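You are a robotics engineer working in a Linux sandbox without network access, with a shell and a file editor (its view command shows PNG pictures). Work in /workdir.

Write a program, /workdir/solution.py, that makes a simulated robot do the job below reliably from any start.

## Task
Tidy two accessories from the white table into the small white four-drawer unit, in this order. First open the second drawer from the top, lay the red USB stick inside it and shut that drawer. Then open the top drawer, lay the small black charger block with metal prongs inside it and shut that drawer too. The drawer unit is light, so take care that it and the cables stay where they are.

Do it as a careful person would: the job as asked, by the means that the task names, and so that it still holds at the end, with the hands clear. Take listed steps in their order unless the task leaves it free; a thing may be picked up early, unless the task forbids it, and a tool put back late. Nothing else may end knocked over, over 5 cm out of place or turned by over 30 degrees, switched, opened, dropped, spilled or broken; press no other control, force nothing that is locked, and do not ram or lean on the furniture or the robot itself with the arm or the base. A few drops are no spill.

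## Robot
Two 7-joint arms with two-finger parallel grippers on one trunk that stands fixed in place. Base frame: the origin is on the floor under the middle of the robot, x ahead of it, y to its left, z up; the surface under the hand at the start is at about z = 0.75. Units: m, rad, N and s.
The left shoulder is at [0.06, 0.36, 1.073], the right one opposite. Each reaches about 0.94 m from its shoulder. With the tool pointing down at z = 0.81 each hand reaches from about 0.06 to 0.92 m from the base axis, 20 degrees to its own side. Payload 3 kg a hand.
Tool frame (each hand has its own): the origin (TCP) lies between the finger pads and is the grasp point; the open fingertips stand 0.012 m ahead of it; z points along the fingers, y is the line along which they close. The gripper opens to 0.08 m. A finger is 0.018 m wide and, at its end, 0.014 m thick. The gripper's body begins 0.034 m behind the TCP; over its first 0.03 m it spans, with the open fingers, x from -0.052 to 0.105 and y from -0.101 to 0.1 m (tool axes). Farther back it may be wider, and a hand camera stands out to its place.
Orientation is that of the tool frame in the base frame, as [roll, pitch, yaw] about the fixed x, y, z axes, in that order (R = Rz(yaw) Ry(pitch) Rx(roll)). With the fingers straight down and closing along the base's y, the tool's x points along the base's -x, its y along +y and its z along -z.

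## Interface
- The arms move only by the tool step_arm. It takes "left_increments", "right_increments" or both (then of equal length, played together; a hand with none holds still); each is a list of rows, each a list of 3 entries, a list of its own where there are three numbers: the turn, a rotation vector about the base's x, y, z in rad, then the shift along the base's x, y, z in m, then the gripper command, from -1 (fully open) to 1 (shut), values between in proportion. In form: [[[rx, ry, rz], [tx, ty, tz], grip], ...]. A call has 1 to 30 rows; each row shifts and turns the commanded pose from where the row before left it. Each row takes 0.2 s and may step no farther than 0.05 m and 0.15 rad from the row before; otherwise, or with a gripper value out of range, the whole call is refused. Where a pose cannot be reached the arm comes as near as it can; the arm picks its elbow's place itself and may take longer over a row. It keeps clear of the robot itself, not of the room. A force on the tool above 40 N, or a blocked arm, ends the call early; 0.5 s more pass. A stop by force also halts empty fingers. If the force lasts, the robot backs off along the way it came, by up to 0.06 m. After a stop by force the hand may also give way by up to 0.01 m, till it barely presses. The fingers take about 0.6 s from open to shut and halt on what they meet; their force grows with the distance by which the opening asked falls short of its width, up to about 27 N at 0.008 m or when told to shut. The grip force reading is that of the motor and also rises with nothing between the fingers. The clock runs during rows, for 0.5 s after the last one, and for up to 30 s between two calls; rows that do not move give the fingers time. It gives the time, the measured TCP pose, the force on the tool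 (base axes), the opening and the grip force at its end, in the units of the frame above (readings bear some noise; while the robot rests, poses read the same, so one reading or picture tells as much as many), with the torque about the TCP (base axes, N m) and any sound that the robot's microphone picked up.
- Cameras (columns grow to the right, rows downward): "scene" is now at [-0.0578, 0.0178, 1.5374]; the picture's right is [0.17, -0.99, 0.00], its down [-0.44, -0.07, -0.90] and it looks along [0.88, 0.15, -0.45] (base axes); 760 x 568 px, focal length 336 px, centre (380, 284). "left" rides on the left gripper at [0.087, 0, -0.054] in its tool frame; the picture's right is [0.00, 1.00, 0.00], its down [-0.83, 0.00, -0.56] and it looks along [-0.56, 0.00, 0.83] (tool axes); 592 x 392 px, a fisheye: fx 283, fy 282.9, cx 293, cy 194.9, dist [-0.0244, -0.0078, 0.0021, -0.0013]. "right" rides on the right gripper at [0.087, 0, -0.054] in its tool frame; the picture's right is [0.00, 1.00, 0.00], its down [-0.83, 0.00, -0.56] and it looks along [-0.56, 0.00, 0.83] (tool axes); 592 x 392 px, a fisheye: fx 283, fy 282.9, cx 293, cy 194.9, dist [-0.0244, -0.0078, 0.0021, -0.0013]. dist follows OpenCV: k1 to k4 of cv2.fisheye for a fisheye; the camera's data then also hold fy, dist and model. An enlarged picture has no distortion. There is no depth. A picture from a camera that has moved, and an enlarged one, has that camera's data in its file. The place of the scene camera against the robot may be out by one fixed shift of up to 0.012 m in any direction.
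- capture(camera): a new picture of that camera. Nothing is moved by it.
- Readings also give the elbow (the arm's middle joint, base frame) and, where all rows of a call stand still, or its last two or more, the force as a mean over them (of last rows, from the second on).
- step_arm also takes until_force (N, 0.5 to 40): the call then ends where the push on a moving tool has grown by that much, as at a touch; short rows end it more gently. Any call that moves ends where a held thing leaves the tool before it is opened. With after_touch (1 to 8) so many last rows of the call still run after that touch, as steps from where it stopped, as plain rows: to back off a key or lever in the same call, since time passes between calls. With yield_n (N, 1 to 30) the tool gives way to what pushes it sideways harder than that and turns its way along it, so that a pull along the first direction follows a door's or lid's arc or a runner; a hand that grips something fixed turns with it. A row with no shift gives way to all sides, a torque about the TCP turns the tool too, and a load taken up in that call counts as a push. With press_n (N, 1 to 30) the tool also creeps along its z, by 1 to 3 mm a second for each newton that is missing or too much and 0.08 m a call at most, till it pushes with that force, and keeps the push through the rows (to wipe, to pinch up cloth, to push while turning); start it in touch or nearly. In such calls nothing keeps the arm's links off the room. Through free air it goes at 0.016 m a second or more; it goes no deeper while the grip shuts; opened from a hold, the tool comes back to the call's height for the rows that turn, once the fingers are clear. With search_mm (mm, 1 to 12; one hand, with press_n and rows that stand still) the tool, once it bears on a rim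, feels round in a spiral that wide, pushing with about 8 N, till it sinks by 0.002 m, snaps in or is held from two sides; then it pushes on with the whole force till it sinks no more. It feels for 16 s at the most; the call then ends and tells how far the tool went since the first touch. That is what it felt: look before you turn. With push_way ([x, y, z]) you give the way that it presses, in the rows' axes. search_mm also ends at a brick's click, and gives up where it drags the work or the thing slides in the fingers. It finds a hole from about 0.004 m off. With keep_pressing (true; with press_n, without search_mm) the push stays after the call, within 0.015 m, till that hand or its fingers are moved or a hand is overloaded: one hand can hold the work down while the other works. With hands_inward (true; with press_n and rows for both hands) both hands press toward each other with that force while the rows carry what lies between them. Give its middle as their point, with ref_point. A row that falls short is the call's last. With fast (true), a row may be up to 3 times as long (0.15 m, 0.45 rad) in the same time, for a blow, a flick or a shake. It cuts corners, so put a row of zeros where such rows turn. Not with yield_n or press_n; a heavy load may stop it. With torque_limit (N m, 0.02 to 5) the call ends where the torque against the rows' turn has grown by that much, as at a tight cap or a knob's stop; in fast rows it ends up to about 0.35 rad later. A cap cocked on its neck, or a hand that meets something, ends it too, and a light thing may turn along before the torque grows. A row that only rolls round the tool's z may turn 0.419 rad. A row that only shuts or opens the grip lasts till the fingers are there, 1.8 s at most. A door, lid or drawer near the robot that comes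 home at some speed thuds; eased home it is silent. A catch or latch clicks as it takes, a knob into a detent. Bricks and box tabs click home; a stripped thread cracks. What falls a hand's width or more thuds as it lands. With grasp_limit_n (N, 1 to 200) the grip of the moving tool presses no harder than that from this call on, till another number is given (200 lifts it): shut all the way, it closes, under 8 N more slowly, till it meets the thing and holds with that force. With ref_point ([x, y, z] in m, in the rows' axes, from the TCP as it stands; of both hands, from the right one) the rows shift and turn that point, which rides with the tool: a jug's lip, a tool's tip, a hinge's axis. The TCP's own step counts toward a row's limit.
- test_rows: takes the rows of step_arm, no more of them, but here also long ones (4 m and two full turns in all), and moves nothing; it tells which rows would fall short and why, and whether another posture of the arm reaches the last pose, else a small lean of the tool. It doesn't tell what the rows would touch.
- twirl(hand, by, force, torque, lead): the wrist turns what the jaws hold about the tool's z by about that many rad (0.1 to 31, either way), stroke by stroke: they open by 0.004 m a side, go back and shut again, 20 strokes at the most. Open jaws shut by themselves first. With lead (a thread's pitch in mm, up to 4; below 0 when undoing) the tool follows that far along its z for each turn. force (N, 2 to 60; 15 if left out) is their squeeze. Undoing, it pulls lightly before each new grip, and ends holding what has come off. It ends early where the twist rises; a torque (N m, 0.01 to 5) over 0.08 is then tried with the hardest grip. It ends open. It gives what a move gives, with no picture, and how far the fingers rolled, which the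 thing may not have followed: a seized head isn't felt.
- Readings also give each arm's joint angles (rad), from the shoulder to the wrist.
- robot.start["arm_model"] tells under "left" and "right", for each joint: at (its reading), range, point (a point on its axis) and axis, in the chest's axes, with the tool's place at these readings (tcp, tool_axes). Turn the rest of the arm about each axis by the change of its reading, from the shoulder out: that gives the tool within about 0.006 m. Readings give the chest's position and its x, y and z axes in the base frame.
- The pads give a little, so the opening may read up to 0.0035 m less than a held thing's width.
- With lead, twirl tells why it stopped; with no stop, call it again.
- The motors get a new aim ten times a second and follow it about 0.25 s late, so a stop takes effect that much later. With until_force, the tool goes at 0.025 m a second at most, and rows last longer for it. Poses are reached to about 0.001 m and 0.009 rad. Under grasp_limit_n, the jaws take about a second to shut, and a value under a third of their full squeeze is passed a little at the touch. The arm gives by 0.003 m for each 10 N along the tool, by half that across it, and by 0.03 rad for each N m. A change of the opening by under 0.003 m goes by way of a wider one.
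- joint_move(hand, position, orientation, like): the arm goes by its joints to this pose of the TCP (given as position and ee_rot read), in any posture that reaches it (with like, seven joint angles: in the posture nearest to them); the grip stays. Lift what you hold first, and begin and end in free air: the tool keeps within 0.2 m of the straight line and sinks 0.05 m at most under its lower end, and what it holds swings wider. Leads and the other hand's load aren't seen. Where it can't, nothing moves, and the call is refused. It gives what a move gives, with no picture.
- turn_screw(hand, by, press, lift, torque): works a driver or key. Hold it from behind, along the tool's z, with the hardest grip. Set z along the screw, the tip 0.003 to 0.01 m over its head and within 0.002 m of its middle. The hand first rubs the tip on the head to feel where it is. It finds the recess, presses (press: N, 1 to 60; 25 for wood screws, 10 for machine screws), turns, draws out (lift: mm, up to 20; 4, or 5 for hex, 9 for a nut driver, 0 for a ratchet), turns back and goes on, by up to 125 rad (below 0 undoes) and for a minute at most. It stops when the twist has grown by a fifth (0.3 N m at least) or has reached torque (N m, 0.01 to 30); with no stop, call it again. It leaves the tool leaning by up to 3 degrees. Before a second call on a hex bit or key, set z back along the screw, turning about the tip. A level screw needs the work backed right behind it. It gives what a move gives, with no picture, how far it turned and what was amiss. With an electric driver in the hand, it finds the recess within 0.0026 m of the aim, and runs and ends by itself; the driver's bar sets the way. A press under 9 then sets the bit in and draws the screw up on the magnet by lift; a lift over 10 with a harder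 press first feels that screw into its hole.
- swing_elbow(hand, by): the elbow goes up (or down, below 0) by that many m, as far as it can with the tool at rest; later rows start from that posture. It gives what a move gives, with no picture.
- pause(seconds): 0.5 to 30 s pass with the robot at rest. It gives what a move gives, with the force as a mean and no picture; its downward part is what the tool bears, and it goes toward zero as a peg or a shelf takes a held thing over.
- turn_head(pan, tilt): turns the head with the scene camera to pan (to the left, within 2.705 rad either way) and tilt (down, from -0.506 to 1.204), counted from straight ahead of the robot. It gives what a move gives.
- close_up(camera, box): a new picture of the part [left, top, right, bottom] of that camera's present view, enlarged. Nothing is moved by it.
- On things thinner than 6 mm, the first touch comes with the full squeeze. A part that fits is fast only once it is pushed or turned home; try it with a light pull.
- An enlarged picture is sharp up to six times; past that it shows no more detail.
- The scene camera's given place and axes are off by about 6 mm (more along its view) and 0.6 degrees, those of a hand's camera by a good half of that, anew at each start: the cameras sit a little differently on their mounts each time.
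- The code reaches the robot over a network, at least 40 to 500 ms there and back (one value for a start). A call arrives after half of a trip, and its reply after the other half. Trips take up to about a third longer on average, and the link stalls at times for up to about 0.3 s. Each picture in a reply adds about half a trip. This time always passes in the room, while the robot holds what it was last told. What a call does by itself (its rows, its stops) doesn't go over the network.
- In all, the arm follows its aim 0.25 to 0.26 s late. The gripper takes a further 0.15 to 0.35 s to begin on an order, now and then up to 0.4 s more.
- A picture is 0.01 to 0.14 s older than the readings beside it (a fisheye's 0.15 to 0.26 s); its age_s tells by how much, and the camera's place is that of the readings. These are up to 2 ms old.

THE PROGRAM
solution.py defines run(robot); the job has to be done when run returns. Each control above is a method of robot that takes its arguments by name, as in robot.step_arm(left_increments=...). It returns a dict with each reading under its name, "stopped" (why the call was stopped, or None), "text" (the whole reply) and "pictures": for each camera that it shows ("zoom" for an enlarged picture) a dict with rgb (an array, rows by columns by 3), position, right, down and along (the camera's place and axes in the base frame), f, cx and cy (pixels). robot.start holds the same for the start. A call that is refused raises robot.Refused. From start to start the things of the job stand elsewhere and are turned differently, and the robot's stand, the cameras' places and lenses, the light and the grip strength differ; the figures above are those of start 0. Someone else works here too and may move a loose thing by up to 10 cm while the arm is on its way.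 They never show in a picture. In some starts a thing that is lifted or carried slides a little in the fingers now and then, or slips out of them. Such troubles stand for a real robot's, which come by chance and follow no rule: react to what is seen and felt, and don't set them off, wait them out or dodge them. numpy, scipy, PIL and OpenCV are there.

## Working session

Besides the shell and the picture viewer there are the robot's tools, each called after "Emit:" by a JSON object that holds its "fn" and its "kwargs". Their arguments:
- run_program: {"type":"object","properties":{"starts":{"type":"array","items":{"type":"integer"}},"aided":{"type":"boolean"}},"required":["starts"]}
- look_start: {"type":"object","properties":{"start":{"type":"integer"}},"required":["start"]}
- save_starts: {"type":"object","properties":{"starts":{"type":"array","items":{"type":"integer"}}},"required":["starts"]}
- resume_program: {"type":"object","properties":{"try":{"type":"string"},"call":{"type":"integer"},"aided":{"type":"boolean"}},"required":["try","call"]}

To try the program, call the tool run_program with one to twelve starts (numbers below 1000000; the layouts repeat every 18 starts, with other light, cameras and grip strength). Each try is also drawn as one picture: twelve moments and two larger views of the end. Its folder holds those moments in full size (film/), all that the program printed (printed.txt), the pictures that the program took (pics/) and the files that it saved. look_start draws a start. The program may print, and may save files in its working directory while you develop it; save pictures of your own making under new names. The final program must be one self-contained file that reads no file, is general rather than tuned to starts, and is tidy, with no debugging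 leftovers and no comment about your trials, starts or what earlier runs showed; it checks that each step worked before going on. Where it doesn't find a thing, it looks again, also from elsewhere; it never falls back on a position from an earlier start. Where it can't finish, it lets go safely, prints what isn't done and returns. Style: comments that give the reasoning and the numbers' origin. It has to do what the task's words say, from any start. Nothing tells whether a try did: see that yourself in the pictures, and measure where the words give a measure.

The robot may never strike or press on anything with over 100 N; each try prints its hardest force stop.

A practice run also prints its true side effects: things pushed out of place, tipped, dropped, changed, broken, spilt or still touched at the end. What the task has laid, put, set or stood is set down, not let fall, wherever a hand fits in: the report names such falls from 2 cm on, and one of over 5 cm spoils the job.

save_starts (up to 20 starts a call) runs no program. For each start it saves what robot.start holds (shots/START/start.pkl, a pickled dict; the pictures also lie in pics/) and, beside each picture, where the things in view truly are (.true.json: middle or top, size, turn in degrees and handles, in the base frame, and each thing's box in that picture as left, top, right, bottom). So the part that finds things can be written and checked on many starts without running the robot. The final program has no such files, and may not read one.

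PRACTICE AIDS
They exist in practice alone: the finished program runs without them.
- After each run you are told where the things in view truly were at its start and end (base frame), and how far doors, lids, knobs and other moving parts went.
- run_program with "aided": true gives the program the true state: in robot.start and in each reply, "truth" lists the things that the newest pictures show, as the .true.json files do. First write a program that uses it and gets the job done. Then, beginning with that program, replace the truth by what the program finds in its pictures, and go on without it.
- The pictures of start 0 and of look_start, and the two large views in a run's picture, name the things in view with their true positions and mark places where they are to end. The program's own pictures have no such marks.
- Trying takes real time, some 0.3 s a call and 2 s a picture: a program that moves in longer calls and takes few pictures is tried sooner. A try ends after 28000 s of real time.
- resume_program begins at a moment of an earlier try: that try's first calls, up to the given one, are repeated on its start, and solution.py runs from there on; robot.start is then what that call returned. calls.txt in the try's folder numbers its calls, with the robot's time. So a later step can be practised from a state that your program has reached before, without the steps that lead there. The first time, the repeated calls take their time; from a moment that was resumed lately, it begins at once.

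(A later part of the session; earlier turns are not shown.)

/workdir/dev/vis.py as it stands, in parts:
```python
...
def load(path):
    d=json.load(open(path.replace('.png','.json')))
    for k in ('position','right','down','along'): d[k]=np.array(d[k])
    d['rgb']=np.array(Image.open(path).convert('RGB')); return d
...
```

```bash
cd /workdir; ls; ls runs | tail -30; cat dev/lib.py; cat dev/vis.py; cat dev/cal.py
```

```text
dev
pics
runs
shots
solution.py
start0
002_start0
003_start0
004_start0
005_start0
006_start8
007_start0
008_start1
008_start12
008_start13
008_start14
008_start2
008_start3
008_start5
008_start9
import numpy as np, cv2, pickle, math
from scipy.spatial.transform import Rotation as Rot
np.set_printoptions(precision=4,suppress=True,linewidth=200)
def Rof(rpy): return Rot.from_euler('xyz', rpy).as_matrix()
def toolR(z, y):
    z=np.array(z,float); z/=np.linalg.norm(z); y=np.array(y,float); y-=z*(y@z); y/=np.linalg.norm(y)
    return np.column_stack([np.cross(y,z),y,z])
def aim(pitch,head,over=False):
    pitch=np.radians(pitch); head=np.radians(head)
    z=[np.cos(pitch)*np.cos(head),np.cos(pitch)*np.sin(head),-np.sin(pitch)]
    y=np.array([-np.sin(head),np.cos(head),0])
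    return toolR(z,-y if over else y)
def fk(m,q,chest=(0,0,1.073)):
    R=np.eye(3); t=np.zeros(3); P=[];A=[]
    for p,a,d in zip(m['point'],m['axis'],np.array(q)-m['at']):
        p=np.array(p); a=np.array(a)/np.linalg.norm(a)
        P.append(R@p+t+chest); A.append(R@a)
        r=Rot.from_rotvec(a*d).as_matrix()
        t=t+R@(p-r@p); R=R@r
    return R@np.array(m['tcp'])+t+chest, R@np.array(m['tool_axes']).T, np.array(P), np.array(A)
class Bot:
    def __init__(s, robot):
        s.r=robot; s.last=dict(robot.start); s.grip={'left':-1,'right':-1}
        s.cmd={h:s.pose(h) for h in ('left','right')}
    def pose(s,h): return np.array(s.last[h+'_position']), Rof(s.last[h+'_ee_rot'])
    def rows(s,h,p,R,g=None,step=0.04,rstep=0.13):
        p0,R0=s.cmd[h]
        if g is not None: s.grip[h]=g
        d=np.array(p)-p0; rv=Rot.from_matrix(R@R0.T).as_rotvec()
        n=max(1,math.ceil(np.linalg.norm(d)/step),math.ceil(np.linalg.norm(rv)/rstep))
        return [[(rv/n).tolist(),(d/n).tolist(),s.grip[h]] for _ in range(n)]
    def move(s,h,p=None,R=None,g=None,step=0.04,rstep=0.13,still=0,**kw):
        if R is None: R=s.cmd[h][1]
        if p is None: p=s.cmd[h][0]
        rows=s.rows(h,p,R,g,step,rstep)
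        rows+=[[[0,0,0],[0,0,0],s.grip[h]]]*still
        s.cmd[h]=(np.array(p,float),R)
        for i in range(0,len(rows),30):
            o=s.r.step_arm(**{h+'_increments':rows[i:i+30]},**kw); s.last.update(o)
            if o['stopped'] or 'out of reach' in o['text']:
                s.cmd[h]=s.pose(h); break
        s.show(h,p,R,o)
        return o
    def show(s,h,p,R,o):
        pm,Rm=s.pose(h)
        print(h[0],np.array(p),'err',np.round((pm-p)*1000,1),round(np.degrees(Rot.from_matrix(Rm@R.T).magnitude()),1),'F',s.last[h+'_ft_force'],'T',s.last[h+'_ft_torque'],'w',s.last[h+'_width'],s.last[h+'_gripper_force'],'q',np.round(s.last[h+'_joint angles'],2),'el',s.last[h+'_elbow'][2],'t',s.last['clock'])
        for l in o['text'].split('\n'):
            if not l.startswith(('left_','right_','clock','chest','head pan','left joints allow','right joints allow','stops so far')): print('     >>',l)
    def shot(s,cam,box=None):
        o=s.r.capture(camera=cam) if box is None else s.r.close_up(camera=cam,box=box)
        print('      ',[(t['name'].split()[0],t['centre'],t.get('yaw'),t.get('tilt')) if 'now' not in t else (t['name'].split()[0],t['centre'],t['now']) for t in o.get('truth',[]) if t['name'] in('mini drawer unit','second mini drawer','top mini drawer','usb stick','plug charger')])
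        if cam!='scene':
            p=list(o['pictures'].values())[0]; t,R=s.pose(cam); print('       cam in tool',R.T@(p['position']-t), 'keys', len(o))
        return o
    def jmove(s,h,p,R,like=None):
        kw={} if like is None else {'like':list(like)}
        o=s.r.joint_move(hand=h,position=list(map(float,p)),orientation=Rot.from_matrix(R).as_euler('xyz').tolist(),**kw)
        s.last.update(o); s.cmd[h]=(np.array(p,float),R); s.show(h,np.array(p),R,o); return o
import sys; sys.path.insert(0,'/workdir/dev')
from lib import *
import json
from PIL import Image
def load(path):
    d=json.load(open(path.replace('.png','.json')))
    for k in ('position','right','down','along'): d[k]=np.array(d[k])
    d['rgb']=np.array(Image.open(path).convert('RGB')); return d
def proj(p,P):
    d=(np.asarray(P,float)-p['position'])@np.array([p['right'],p['down'],p['along']]).T
    if p.get('model')=='fisheye':
        r=np.hypot(d[...,0],d[...,1]); th=np.arctan2(r,d[...,2]); k=p['dist']
        s=th*(1+k[0]*th**2+k[1]*th**4+k[2]*th**6+k[3]*th**8)/np.maximum(r,1e-9)
    else: s=1/d[...,2]
    return np.stack([p['cx']+p['f']*s*d[...,0],p['cy']+p.get('fy',p['f'])*s*d[...,1]],-1)
def rectify(p,O,U,V,nu,nv):
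    g=np.array(O)+np.arange(nu)[None,:,None]*np.array(U)+np.arange(nv)[:,None,None]*np.array(V)
    uv=proj(p,g).astype(np.float32)-0.5
    return cv2.remap(p['rgb'],uv[...,0],uv[...,1],cv2.INTER_CUBIC)
def grid(im,u0,du,v0,dv,step,fmt='%.0f'):
    im=np.clip(im.astype(float)*1.5,0,255).astype(np.uint8).copy()
    H,W=im.shape[:2]
    for val in np.arange(-2000,2000,step):
        c=(val-u0)/du; r=(val-v0)/dv
        if 0<=c<W:
            cv2.putText(im,fmt%val,(int(c)+2,10),0,0.33,(0,255,255),1)
            for rr in range(0,H,6): im[rr,int(round(min(c,W-1)))]=(0,255,255)
        if 0<=r<H:
            cv2.putText(im,fmt%val,(0,int(r)-2),0,0.33,(0,255,255),1)
            im[int(round(min(r,H-1))),::6]=(0,255,255)
    return im
def fix(p,x,ref):
    """apply calibration x found on fisheye 'ref' axes (same pose)"""
    ax=np.array([ref['right'],ref['down'],ref['along']]); q=dict(p)
    q['position']=p['position']+np.array(x[:3])@ax/1000
    rr=Rot.from_rotvec(ref['along']*np.radians(x[3])/3).as_matrix()
    for k in('right','down','along'): q[k]=rr@p[k]
    return q
CL=[5.14,-0.15,-1.2,-0.6]; CR=[0.58,0.4,-1.43,0.57]
import sys; sys.path.insert(0,'/workdir/dev')
from vis import *
from scipy.optimize import minimize
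from scipy.ndimage import map_coordinates
import itertools
def pad_edges(w,oy=0.0085,tipz=0.0103):
    E=[]
    for s in (-1,1):
        o=s*(w+oy); i=s*(w+0.002)
        for a,b,out in [((0.009,o,-0.004),(0.009,o,0.008),(0,s,0)),((0.008,o-s*.001,tipz),(0.008,i,tipz),(0,0,1)),
                        ((0.008,o,-0.005),(-0.007,o,-0.005),(0,s,0)),((-0.009,o,-0.005),(-0.009,i,-0.005),(0,0,-1))]:
            P=np.linspace(a,b,12); E.append((P+0.0004*np.array(out),P-0.0004*np.array(out)))
    return np.array([e[0] for e in E]),np.array([e[1] for e in E])
def calib(p,t,R,w,**kw):
    L,D=pad_edges(w/2,**kw); L=L@R.T+t; D=D@R.T+t
    g=np.log(cv2.cvtColor(p['rgb'],cv2.COLOR_RGB2GRAY).astype(np.float32)+12)
    ax=np.array([p['right'],p['down'],p['along']])
    def score(x,im,per=False):
        q=dict(p); q['position']=p['position']+np.array(x[:3])@ax/1000
        if len(x)>3:
            r=Rot.from_rotvec(p['along']*np.radians(x[3])/3).as_matrix(); q['right']=r@p['right']; q['down']=r@p['down']
        a=proj(q,L)-.5; b=proj(q,D)-.5
        v=map_coordinates(im,[a[...,1],a[...,0]],order=1)-map_coordinates(im,[b[...,1],b[...,0]],order=1)
        return v.mean(1) if per else v.mean()
    g2=cv2.GaussianBlur(g,(0,0),1.5); g1=cv2.GaussianBlur(g,(0,0),0.8)
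    best=max(itertools.product(range(-6,7,1),range(-6,7,1),range(-9,10,3)),key=lambda x:score(x,g2))
    x0=np.r_[best,0.]
    r=minimize(lambda x:-score(x,g1),x0,method='Nelder-Mead',options=dict(initial_simplex=np.vstack([x0,x0+np.eye(4)*.7]),xatol=0.02,fatol=1e-4))
    q=dict(p); q['position']=p['position']+r.x[:3]@ax/1000
    rr=Rot.from_rotvec(p['along']*np.radians(r.x[3])/3).as_matrix(); q['right']=rr@p['right']; q['down']=rr@p['down']
    return r.x,-r.fun,score(r.x,g1,True),q,(L+D)/2
if __name__=='__main__':
    X=[];crops=[]
    for i in range(18):
        s=pickle.load(open(f'shots/{i}/start.pkl','rb'))
        for h in ('left','right'):
            p=s['pictures'][h]; R=Rof(s[h+'_ee_rot'])
            t=p['position']-R@[0.087,0,-0.054]
            x,sc,per,q,P=calib(p,t,R,0.08); X.append(x)
            print(i,h,np.round(x,1),round(sc,2),np.round(per,2))
            if i<3:
                im=cv2.resize(p['rgb'],None,fx=4,fy=4,interpolation=cv2.INTER_CUBIC)
                for u,v in proj(q,P).reshape(-1,2): cv2.circle(im,(int(u*4),int(v*4)),1,(255,0,0),-1)
                crops.append(np.hstack([im[1020:1340,520:840],im[1020:1340,1460:1780]]))
    X=np.array(X); print(X.mean(0),X.std(0)); print(X[::2].mean(0),X[1::2].mean(0))
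    Image.fromarray(np.vstack([np.hstack(crops[k*2:k*2+2]) for k in range(2)])).save('/tmp/a.png')
```

```bash
cd /workdir; cat solution.py; cat dev/ik.py; cat dev/mont.py; ls runs/008_start1 runs/008_start1/pics
```

```text
import numpy as np, cv2, pickle, math
from scipy.spatial.transform import Rotation as Rot
np.set_printoptions(precision=4,suppress=True,linewidth=200)
def Rof(rpy): return Rot.from_euler('xyz', rpy).as_matrix()
def toolR(z, y):
    z=np.array(z,float); z/=np.linalg.norm(z); y=np.array(y,float); y-=z*(y@z); y/=np.linalg.norm(y)
    return np.column_stack([np.cross(y,z),y,z])
def aim(pitch,head,over=False):
    pitch=np.radians(pitch); head=np.radians(head)
    z=[np.cos(pitch)*np.cos(head),np.cos(pitch)*np.sin(head),-np.sin(pitch)]
    y=np.array([-np.sin(head),np.cos(head),0])
    return toolR(z,-y if over else y)
def fk(m,q,chest=(0,0,1.073)):
    R=np.eye(3); t=np.zeros(3); P=[];A=[]
    for p,a,d in zip(m['point'],m['axis'],np.array(q)-m['at']):
        p=np.array(p); a=np.array(a)/np.linalg.norm(a)
        P.append(R@p+t+chest); A.append(R@a)
        r=Rot.from_rotvec(a*d).as_matrix()
        t=t+R@(p-r@p); R=R@r
    return R@np.array(m['tcp'])+t+chest, R@np.array(m['tool_axes']).T, np.array(P), np.array(A)
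class Bot:
    def __init__(s, robot):
        s.r=robot; s.last=dict(robot.start); s.grip={'left':-1,'right':-1}
        s.cmd={h:s.pose(h) for h in ('left','right')}
    def pose(s,h): return np.array(s.last[h+'_position']), Rof(s.last[h+'_ee_rot'])
    def rows(s,h,p,R,g=None,step=0.04,rstep=0.13):
        p0,R0=s.cmd[h]
        if g is not None: s.grip[h]=g
        d=np.array(p)-p0; rv=Rot.from_matrix(R@R0.T).as_rotvec()
        n=max(1,math.ceil(np.linalg.norm(d)/step),math.ceil(np.linalg.norm(rv)/rstep))
        return [[(rv/n).tolist(),(d/n).tolist(),s.grip[h]] for _ in range(n)]
    def move(s,h,p=None,R=None,g=None,step=0.04,rstep=0.13,still=0,**kw):
        if R is None: R=s.cmd[h][1]
        if p is None: p=s.cmd[h][0]
        rows=s.rows(h,p,R,g,step,rstep)
        rows+=[[[0,0,0],[0,0,0],s.grip[h]]]*still
        s.cmd[h]=(np.array(p,float),R)
        for i in range(0,len(rows),30):
            o=s.r.step_arm(**{h+'_increments':rows[i:i+30]},**kw); s.last.update(o)
            if o['stopped'] or 'out of reach' in o['text']:
                s.cmd[h]=s.pose(h); break
        s.show(h,p,R,o)
        return o
    def show(s,h,p,R,o):
        pm,Rm=s.pose(h)
        print(h[0],np.array(p),'err',np.round((pm-p)*1000,1),round(np.degrees(Rot.from_matrix(Rm@R.T).magnitude()),1),'F',s.last[h+'_ft_force'],'T',s.last[h+'_ft_torque'],'w',s.last[h+'_width'],s.last[h+'_gripper_force'],'q',np.round(s.last[h+'_joint angles'],2),'el',s.last[h+'_elbow'][2],'t',s.last['clock'])
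        for l in o['text'].split('\n'):
            if not l.startswith(('left_','right_','clock','chest','head pan','left joints allow','right joints allow','stops so far')): print('     >>',l)
    def shot(s,cam,box=None):
        o=s.r.capture(camera=cam) if box is None else s.r.close_up(camera=cam,box=box)
        print('      ',[(t['name'].split()[0],t['centre'],t.get('yaw'),t.get('tilt')) if 'now' not in t else (t['name'].split()[0],t['centre'],t['now']) for t in o.get('truth',[]) if t['name'] in('mini drawer unit','second mini drawer','top mini drawer','usb stick','plug charger')])
        if cam!='scene':
            p=list(o['pictures'].values())[0]; t,R=s.pose(cam); print('       cam in tool',R.T@(p['position']-t), 'keys', len(o))
        return o
    def jmove(s,h,p,R,like=None):
        kw={} if like is None else {'like':list(like)}
        o=s.r.joint_move(hand=h,position=list(map(float,p)),orientation=Rot.from_matrix(R).as_euler('xyz').tolist(),**kw)
        s.last.update(o); s.cmd[h]=(np.array(p,float),R); s.show(h,np.array(p),R,o); return o
def proj(p,P):
    d=(np.asarray(P,float)-p['position'])@np.array([p['right'],p['down'],p['along']]).T
    return np.array([p['cx']+p['f']*d[0]/d[2],p['cy']+p['f']*d[1]/d[2]])
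def run(robot):
    b=Bot(robot); T={t['name']:t for t in robot.start['truth']}; log=[]
    def shot(tag,cam,box=None):
        o=robot.capture(camera=cam) if box is None else robot.close_up(camera=cam,box=box)
        for t in o['truth']: T[t['name']]=t
        p=list(o['pictures'].values())[0]
        log.append(dict(tag=tag,cam=cam,pic=p,truth=dict(T),state={k:v for k,v in b.last.items() if k not in('pictures','truth')})); return p
    b.move('right',[0.42,-0.42,1.12],aim(90,0)); b.move('left',[0.42,0.35,1.12],aim(90,0))
    robot.turn_head(pan=0,tilt=0.6)
    p=shot('scene','scene')
    for y in (0.2,-0.38):
        c=proj(p,[0.85,y,0.8]); s=p['f']/336
        shot('tile','scene',[int(c[0]-128*s),int(c[1]-96*s),int(c[0]+128*s),int(c[1]+96*s)])
    H=np.array(T['second mini drawer']['handles'][0]); h='right' if H[1]<0 else 'left'; sg=1 if h=='left' else -1
    b.move(h,[H[0]-0.1,H[1]+sg*0.04,1.03],aim(65,-sg*10),still=3)
    shot('A',h); shot('A',h,[146,30,446,300])
    b.move(h,[0.58,sg*0.25,1.1],aim(70,0))
    R=toolR([1,0,0],[0,0,sg])
    b.jmove(h,[0.64,H[1]+sg*0.1,1.05],R,[0.47,0.4,0.06,2.1,-2.51,0.99,1.2])
    b.move(h,[H[0]-0.1,H[1],0.892],R,still=3)
    shot('B',h); shot('B',h,[96,20,496,300])
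    b.move(h,[0.64,H[1]+sg*0.1,1.05],R)
    b.jmove(h,[0.5,sg*0.3,1.1],aim(90,0),[0.2,-0.3,0,2.2,0,1.1,0.2])
    C=np.array(T['plug charger']['centre'])
    b.move('left',[C[0]-0.02,C[1]+0.02,0.89],aim(72,-20),still=3); shot('charger','left'); shot('charger','left',[146,60,446,360])
    b.move('left',[0.45,0.33,1.1],aim(90,0))
    C=np.array(T['usb stick']['centre'])
    b.move('right',[0.82,C[1]-0.04,0.89],aim(68,0),still=3); shot('stick','right'); shot('stick','right',[146,60,446,360])
    pickle.dump(log,open('log.pkl','wb'))
import sys; sys.path.insert(0,'/workdir/dev')
from lib import *
S=pickle.load(open('/workdir/shots/0/start.pkl','rb'))
M=S['arm_model']
def ik(m,p,R,q0,fix7=None,it=200):
    q=np.array(q0,float); lo,hi=np.array(m['range']).T
    if fix7 is not None: q[6]=fix7
    for i in range(it):
        t,Rt,P,A=fk(m,q)
        e=np.r_[p-t,0.3*Rot.from_matrix(R@Rt.T).as_rotvec()]
        if np.linalg.norm(e)<2e-4: return q
        J=np.vstack([np.cross(A,t-P).T,0.3*A.T])
        if fix7 is not None: J[:,6]=0
        dq=J.T@np.linalg.solve(J@J.T+1e-4*np.eye(6),e)
        dq*=min(1,0.3/np.abs(dq).max())
        q=np.clip(q+dq,lo+0.02,hi-0.02)
    return None
def desc(m,q):
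    t,R,P,A=fk(m,q)
    W=P[5]; a6=A[5]
    low=W[2]-0.13*abs(a6[2])-0.055*np.sqrt(1-a6[2]**2)
    return f"q {np.round(q,2)} elbow {np.round(P[3],2)} wrist {np.round(W,3)} a6 {np.round(a6,2)} low {low:.3f}"
if __name__=='__main__':
    print(desc(M['right'],[1.435,1.73,-1.227,1.749,0.876,-0.485,-3.269]))
    print(desc(M['right'],[1.342, 1.738, -1.234, 1.613, 0.956, -0.466, -3.529]))
    print(desc(M['right'],[1.431, 1.71, -1.21, 1.744, 0.899, -0.492, -2.327]))
    rng=np.random.default_rng(0)
    for p in ([0.872,-0.056,0.892],[0.73,-0.056,0.892]):
      for sy in (1,-1):
        R=toolR([np.cos(0.1),0,-np.sin(0.1)],[0,0,sy]); print(p,'x axis',R[:,0])
        for q7 in np.arange(-3.6,2.05,0.3):
            seen=[]
            for k in range(8):
                q=ik(M['right'],np.array(p),R,[rng.uniform(-.5,.5),0.8,rng.uniform(-1,1),1.4,rng.uniform(-2.5,2.5),rng.uniform(-.3,1),0],q7,60)
                if q is not None and q[1]>0 and not any(np.abs(q-s).max()<0.1 for s in seen):
                    seen.append(q); print('  ',desc(M['right'],q))
import sys
from PIL import Image, ImageDraw
def mont(files,out,cols=2,scale=1):
    ims=[Image.open(f).convert('RGB') for f in files]
    ims=[i.resize((int(i.width*scale),int(i.height*scale)),Image.LANCZOS) for i in ims]
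    w=max(i.width for i in ims); h=max(i.height for i in ims)
    rows=(len(ims)+cols-1)//cols
    M=Image.new('RGB',(w*cols,h*rows))
    for j,(i,f) in enumerate(zip(ims,files)):
        ImageDraw.Draw(i).text((3,3),'/'.join(f.split('/')[-3:]).replace('/pics',''),fill=(0,255,255))
        M.paste(i,((j%cols)*w,(j//cols)*h))
    M.save(out)
if __name__=='__main__':
    mont(sys.argv[3:],'/tmp/a.png',int(sys.argv[1]),float(sys.argv[2]))
runs/008_start1:
calls.txt
film
film.png
log.pkl
pics
printed.txt
solution.py

runs/008_start1/pics:
000_left.json
000_left.png
000_right.json
000_right.png
000_scene.json
000_scene.png
005_scene.json
005_scene.png
006_zoom.json
006_zoom.png
007_zoom.json
007_zoom.png
010_right.json
010_right.png
011_zoom.json
011_zoom.png
016_right.json
016_right.png
017_zoom.json
017_zoom.png
023_left.json
023_left.png
024_zoom.json
024_zoom.png
028_right.json
028_right.png
029_zoom.json
029_zoom.png
```

```bash
cd /workdir; python3 dev/mont.py 3 0.8 runs/008_start1/pics/{005_scene,006_zoom,007_zoom,010_right,011_zoom,016_right,017_zoom,023_left,024_zoom,028_right,029_zoom}.png; python3 -c "
import pickle
L=pickle.load(open('runs/008_start1/log.pkl','rb'))
for l in L: print(l['tag'],l['cam'],l['pic']['rgb'].shape,{k:v for k,v in l['pic'].items() if k not in ('rgb','position','right','down','along')})
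for k,v in L[-1]['truth'].items(): print(v)
"
```

```text
scene scene (568, 760, 3) {'f': 389.0, 'cx': 380.0, 'cy': 284.0, 'age_s': 0.051}
tile scene (568, 760, 3) {'f': 990.8, 'cx': 553.2, 'cy': 216.5, 'age_s': 0.051}
tile scene (568, 760, 3) {'f': 990.8, 'cx': 56.5, 'cy': 216.5, 'age_s': 0.025}
A right (392, 592, 3) {'f': 283.0, 'cx': 293.0, 'cy': 194.9, 'fy': 282.9, 'dist': array([-0.0244, -0.0078,  0.0021, -0.0013]), 'model': 'fisheye', 'age_s': 0.181}
A right (592, 592, 3) {'f': 424.8, 'cx': 288.0, 'cy': 365.4, 'age_s': 0.188}
B right (392, 592, 3) {'f': 283.0, 'cx': 293.0, 'cy': 194.9, 'fy': 282.9, 'dist': array([-0.0244, -0.0078,  0.0021, -0.0013]), 'model': 'fisheye', 'age_s': 0.161}
B right (592, 592, 3) {'f': 271.2, 'cx': 288.3, 'cy': 359.3, 'age_s': 0.181}
charger left (392, 592, 3) {'f': 283.0, 'cx': 293.0, 'cy': 194.9, 'fy': 282.9, 'dist': array([-0.0244, -0.0078,  0.0021, -0.0013]), 'model': 'fisheye', 'age_s': 0.201}
charger left (592, 592, 3) {'f': 424.7, 'cx': 288.1, 'cy': 258.0, 'age_s': 0.208}
stick right (392, 592, 3) {'f': 283.0, 'cx': 293.0, 'cy': 194.9, 'fy': 282.9, 'dist': array([-0.0244, -0.0078,  0.0021, -0.0013]), 'model': 'fisheye', 'age_s': 0.177}
stick right (592, 592, 3) {'f': 424.7, 'cx': 288.1, 'cy': 258.0, 'age_s': 0.167}
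{'name': 'second mini drawer', 'centre': [0.982, -0.006, 0.874], 'handles': [[0.88, -0.006, 0.892]], 'moves': 'slides', 'axis': [-1.0, 0.01, 0.0], 'now': 0.0, 'shut_open': [0.0, 0.15]}
{'name': 'usb stick', 'centre': [0.887, -0.143, 0.754], 'size': [0.058, 0.018, 0.009], 'yaw': -27.0, 'tilt': 0, 'foot_top_z': [0.75, 0.759]}
{'name': 'top mini drawer', 'centre': [0.982, -0.006, 0.927], 'handles': [[0.88, -0.006, 0.944]], 'moves': 'slides', 'axis': [-1.0, 0.01, 0.0], 'now': 0.0, 'shut_open': [0.0, 0.15]}
{'name': 'plug charger', 'centre': [0.8, 0.12, 0.762], 'size': [0.062, 0.036, 0.024], 'yaw': -90.0, 'tilt': 0, 'foot_top_z': [0.75, 0.774]}
{'name': 'thin white cable usb-c plug', 'centre': [0.577, 0.058, 0.753], 'size': [0.011, 0.006, 0.029], 'yaw': 4.0, 'tilt': 90, 'foot_top_z': [0.75, 0.756]}
{'name': 'beige cable usb-a plug', 'centre': [0.603, -0.262, 0.754], 'size': [0.016, 0.008, 0.036], 'yaw': 132.0, 'tilt': 90, 'foot_top_z': [0.75, 0.758]}
{'name': 'grey cable usb-a plug', 'centre': [0.616, 0.021, 0.754], 'size': [0.016, 0.008, 0.036], 'yaw': -88.0, 'tilt': 90, 'foot_top_z': [0.75, 0.758]}
{'name': 'thin white cable', 'centre': [0.61, 0.007, 0.752], 'corners': [[0.76, 0.007, 0.754], [0.516, 0.142, 0.751], [0.494, 0.094, 0.751], [0.719, -0.055, 0.752]], 'top_z': 0.756}
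{'name': 'grey cable', 'centre': [0.589, -0.121, 0.753], 'corners': [[0.66, -0.175, 0.754], [0.651, 0.016, 0.754], [0.512, -0.014, 0.753], [0.535, -0.277, 0.752]], 'top_z': 0.757}
{'name': 'beige cable usb-c plug', 'centre': [0.677, -0.247, 0.753], 'size': [0.011, 0.006, 0.029], 'yaw': -104.0, 'tilt': 90, 'foot_top_z': [0.75, 0.756]}
{'name': 'ivory cable', 'centre': [0.652, -0.152, 0.752], 'corners': [[0.795, -0.325, 0.752], [0.645, 0.044, 0.752], [0.489, 0.007, 0.752], [0.724, -0.371, 0.752]], 'top_z': 0.758}
{'name': 'thick white cable usb-c plug', 'centre': [0.697, -0.22, 0.753], 'size': [0.011, 0.006, 0.029], 'yaw': -42.0, 'tilt': 90, 'foot_top_z': [0.75, 0.756]}
{'name': 'beige cable', 'centre': [0.694, -0.334, 0.753], 'corners': [[0.781, -0.294, 0.753], [0.59, -0.274, 0.754], [0.559, -0.362, 0.752], [0.756, -0.416, 0.752]], 'top_z': 0.759}
{'name': 'ivory cable usb-c plug', 'centre': [0.681, -0.001, 0.753], 'size': [0.011, 0.006, 0.029], 'yaw': 27.0, 'tilt': 90, 'foot_top_z': [0.75, 0.756]}
{'name': 'thick white cable usb-a plug', 'centre': [0.719, -0.331, 0.754], 'size': [0.016, 0.008, 0.036], 'yaw': -88.0, 'tilt': 90, 'foot_top_z': [0.75, 0.758]}
{'name': 'ivory cable usb-a plug', 'centre': [0.739, -0.252, 0.754], 'size': [0.016, 0.008, 0.036], 'yaw': -106.0, 'tilt': 90, 'foot_top_z': [0.75, 0.758]}
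{'name': 'mini drawer unit', 'centre': [1.001, -0.006, 0.864], 'size': [0.156, 0.224, 0.229], 'yaw': -90.0, 'tilt': 0, 'foot_top_z': [0.75, 0.979]}
{'name': 'grey cable usb-c plug', 'centre': [0.727, -0.071, 0.753], 'size': [0.011, 0.006, 0.029], 'yaw': 131.0, 'tilt': 90, 'foot_top_z': [0.75, 0.756]}
{'name': 'thin white cable usb-a plug', 'centre': [0.761, 0.025, 0.754], 'size': [0.016, 0.008, 0.036], 'yaw': 177.0, 'tilt': 90, 'foot_top_z': [0.75, 0.758]}
{'name': 'third mini drawer', 'centre': [0.982, -0.006, 0.822], 'handles': [[0.88, -0.006, 0.839]], 'moves': 'slides', 'axis': [-1.0, 0.01, 0.0], 'now': 0.0, 'shut_open': [0.0, 0.15]}
{'name': 'bottom mini drawer', 'centre': [0.982, -0.006, 0.769], 'handles': [[0.88, -0.006, 0.787]], 'moves': 'slides', 'axis': [-1.0, 0.01, 0.0], 'now': 0.0, 'shut_open': [0.0, 0.15]}
{'name': 'thick white cable', 'centre': [0.754, -0.316, 0.754], 'corners': [[0.822, -0.374, 0.752], [0.766, -0.203, 0.752], [0.706, -0.209, 0.753], [0.729, -0.396, 0.752]], 'top_z': 0.762}
```

View /tmp/a.png

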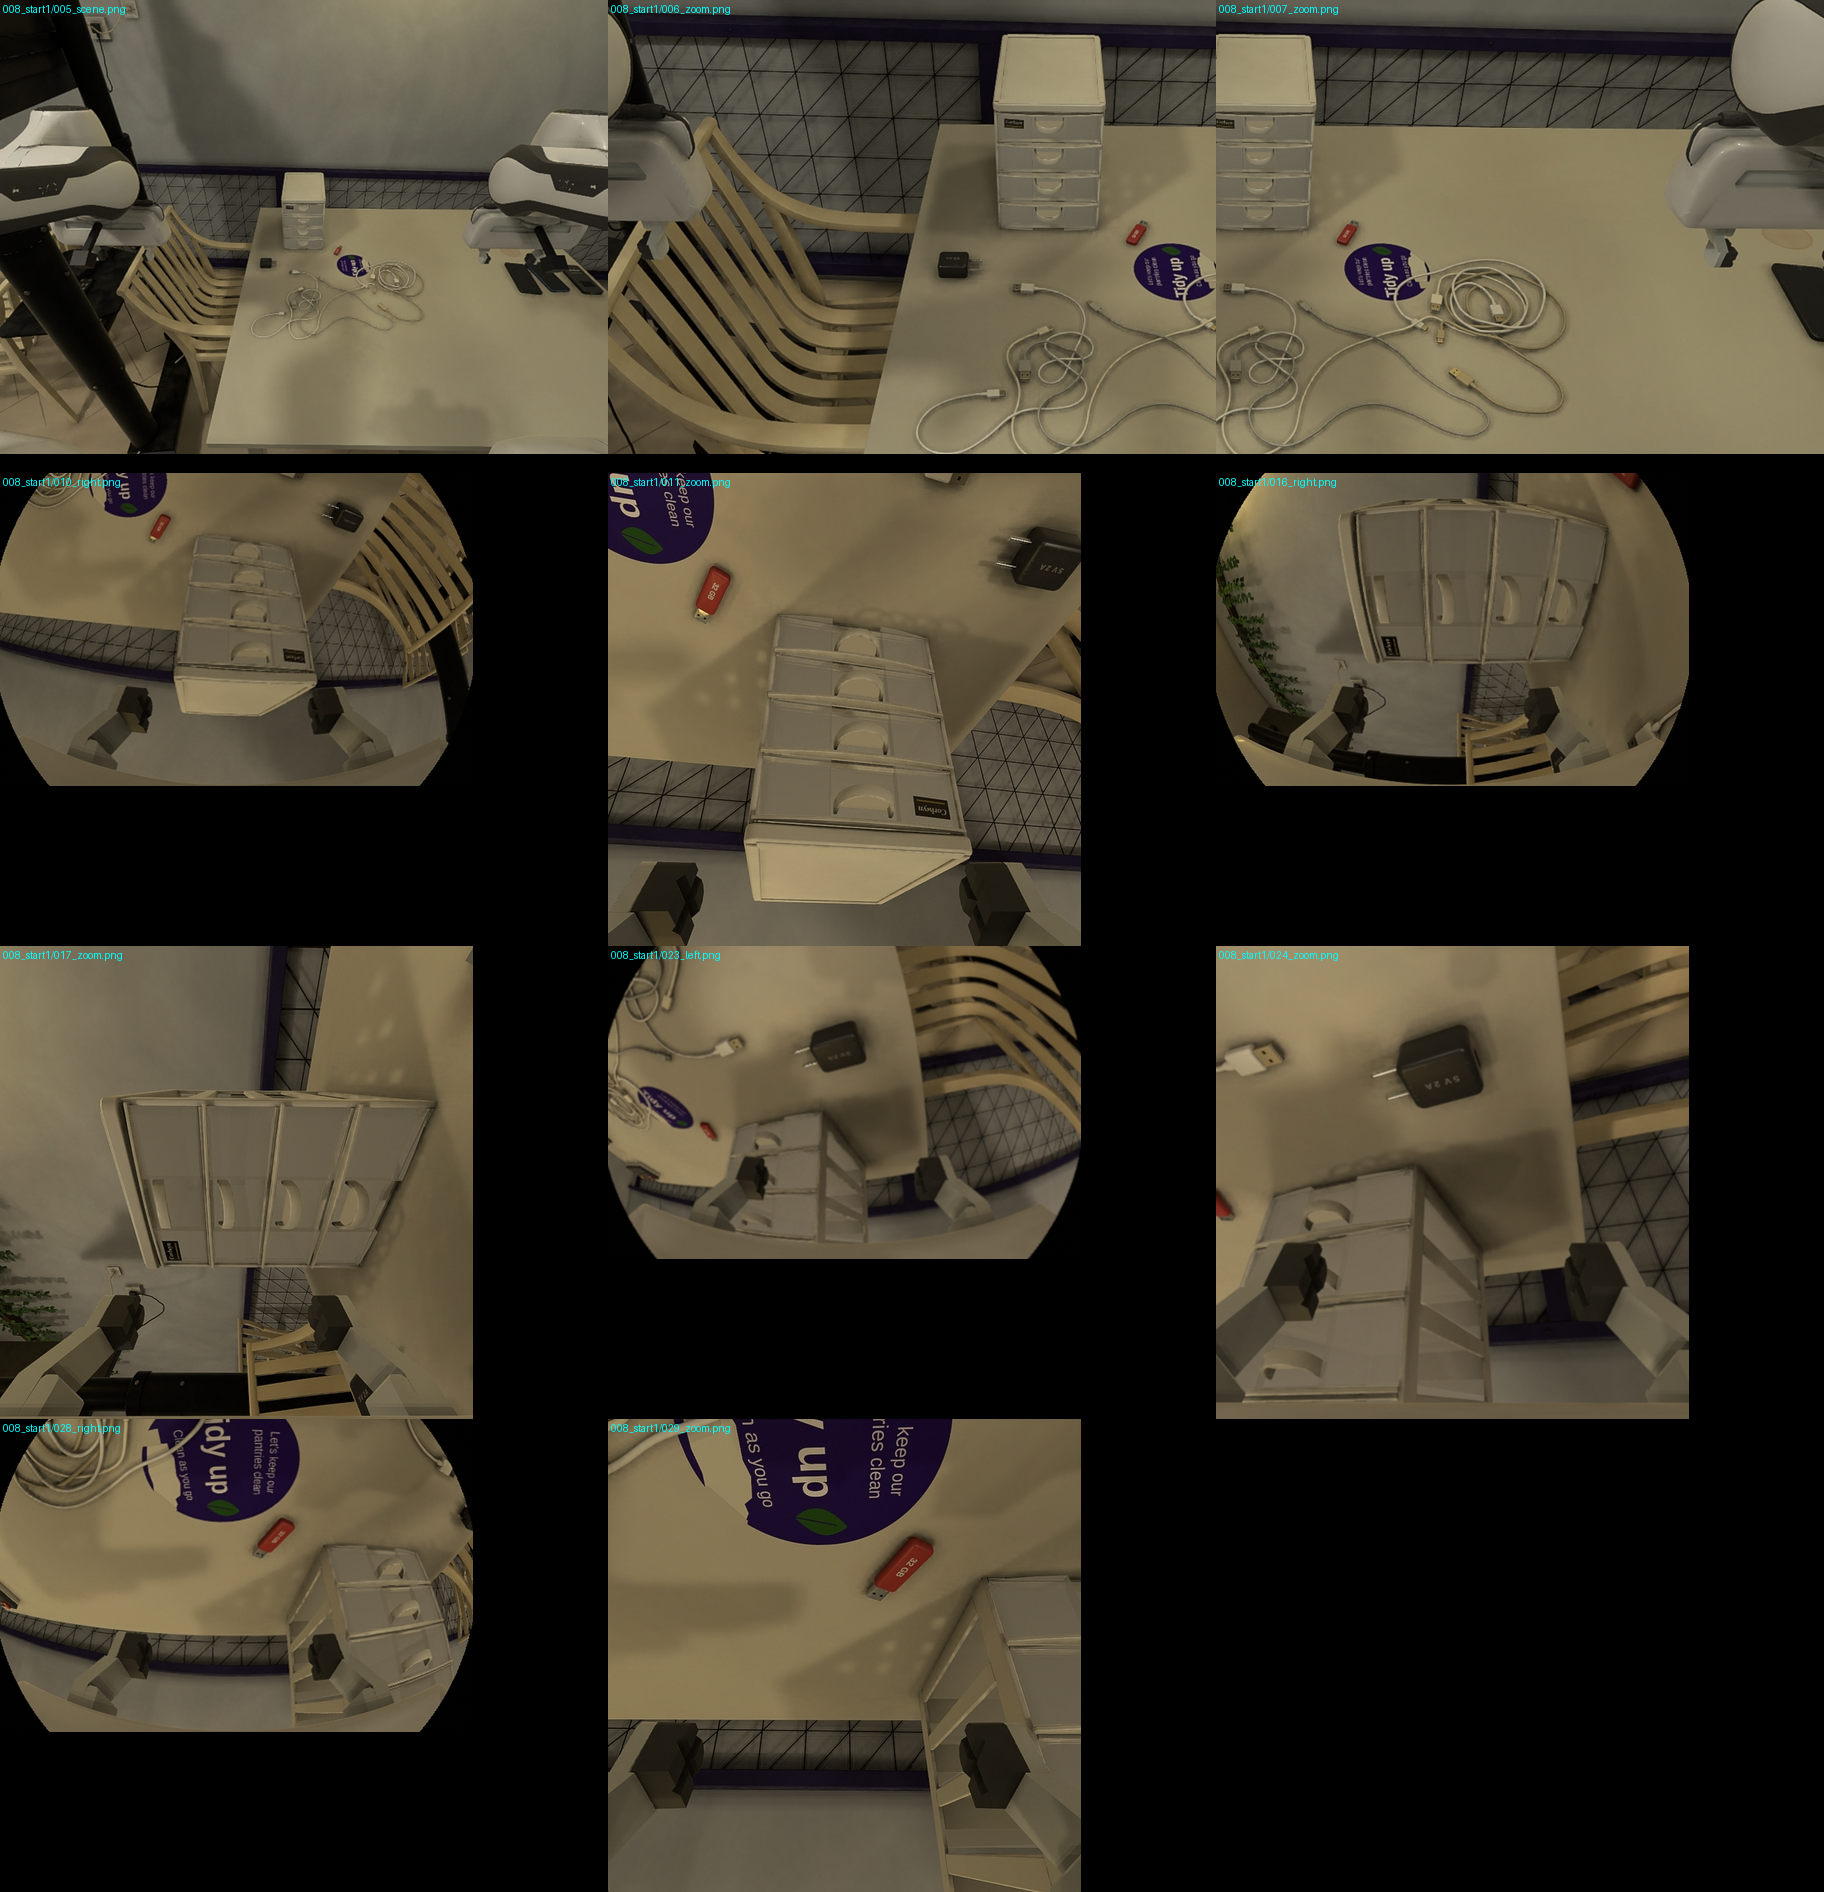

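```bash
cd /workdir; python3 dev/mont.py 4 0.75 runs/008_start{1,2,3,5,9,12,13,14}/pics/011_zoom.png runs/008_start{1,2,3,5,9,12,13,14}/pics/017_zoom.png
```

```text
Traceback (most recent call last):
  File "/workdir/dev/mont.py", line 14, in <module>
    mont(sys.argv[3:],'/tmp/a.png',int(sys.argv[1]),float(sys.argv[2]))
    ~~~~^^^^^^^^^^^^^^^^^^^^^^^^^^^^^^^^^^^^^^^^^^^^^^^^^^^^^^^^^^^^^^^
  File "/workdir/dev/mont.py", line 4, in mont
    ims=[Image.open(f).convert('RGB') for f in files]
         ~~~~~~~~~~^^^
FileNotFoundError: [Errno 2] No such file or directory: 'runs/008_start2/pics/011_zoom.png'
```

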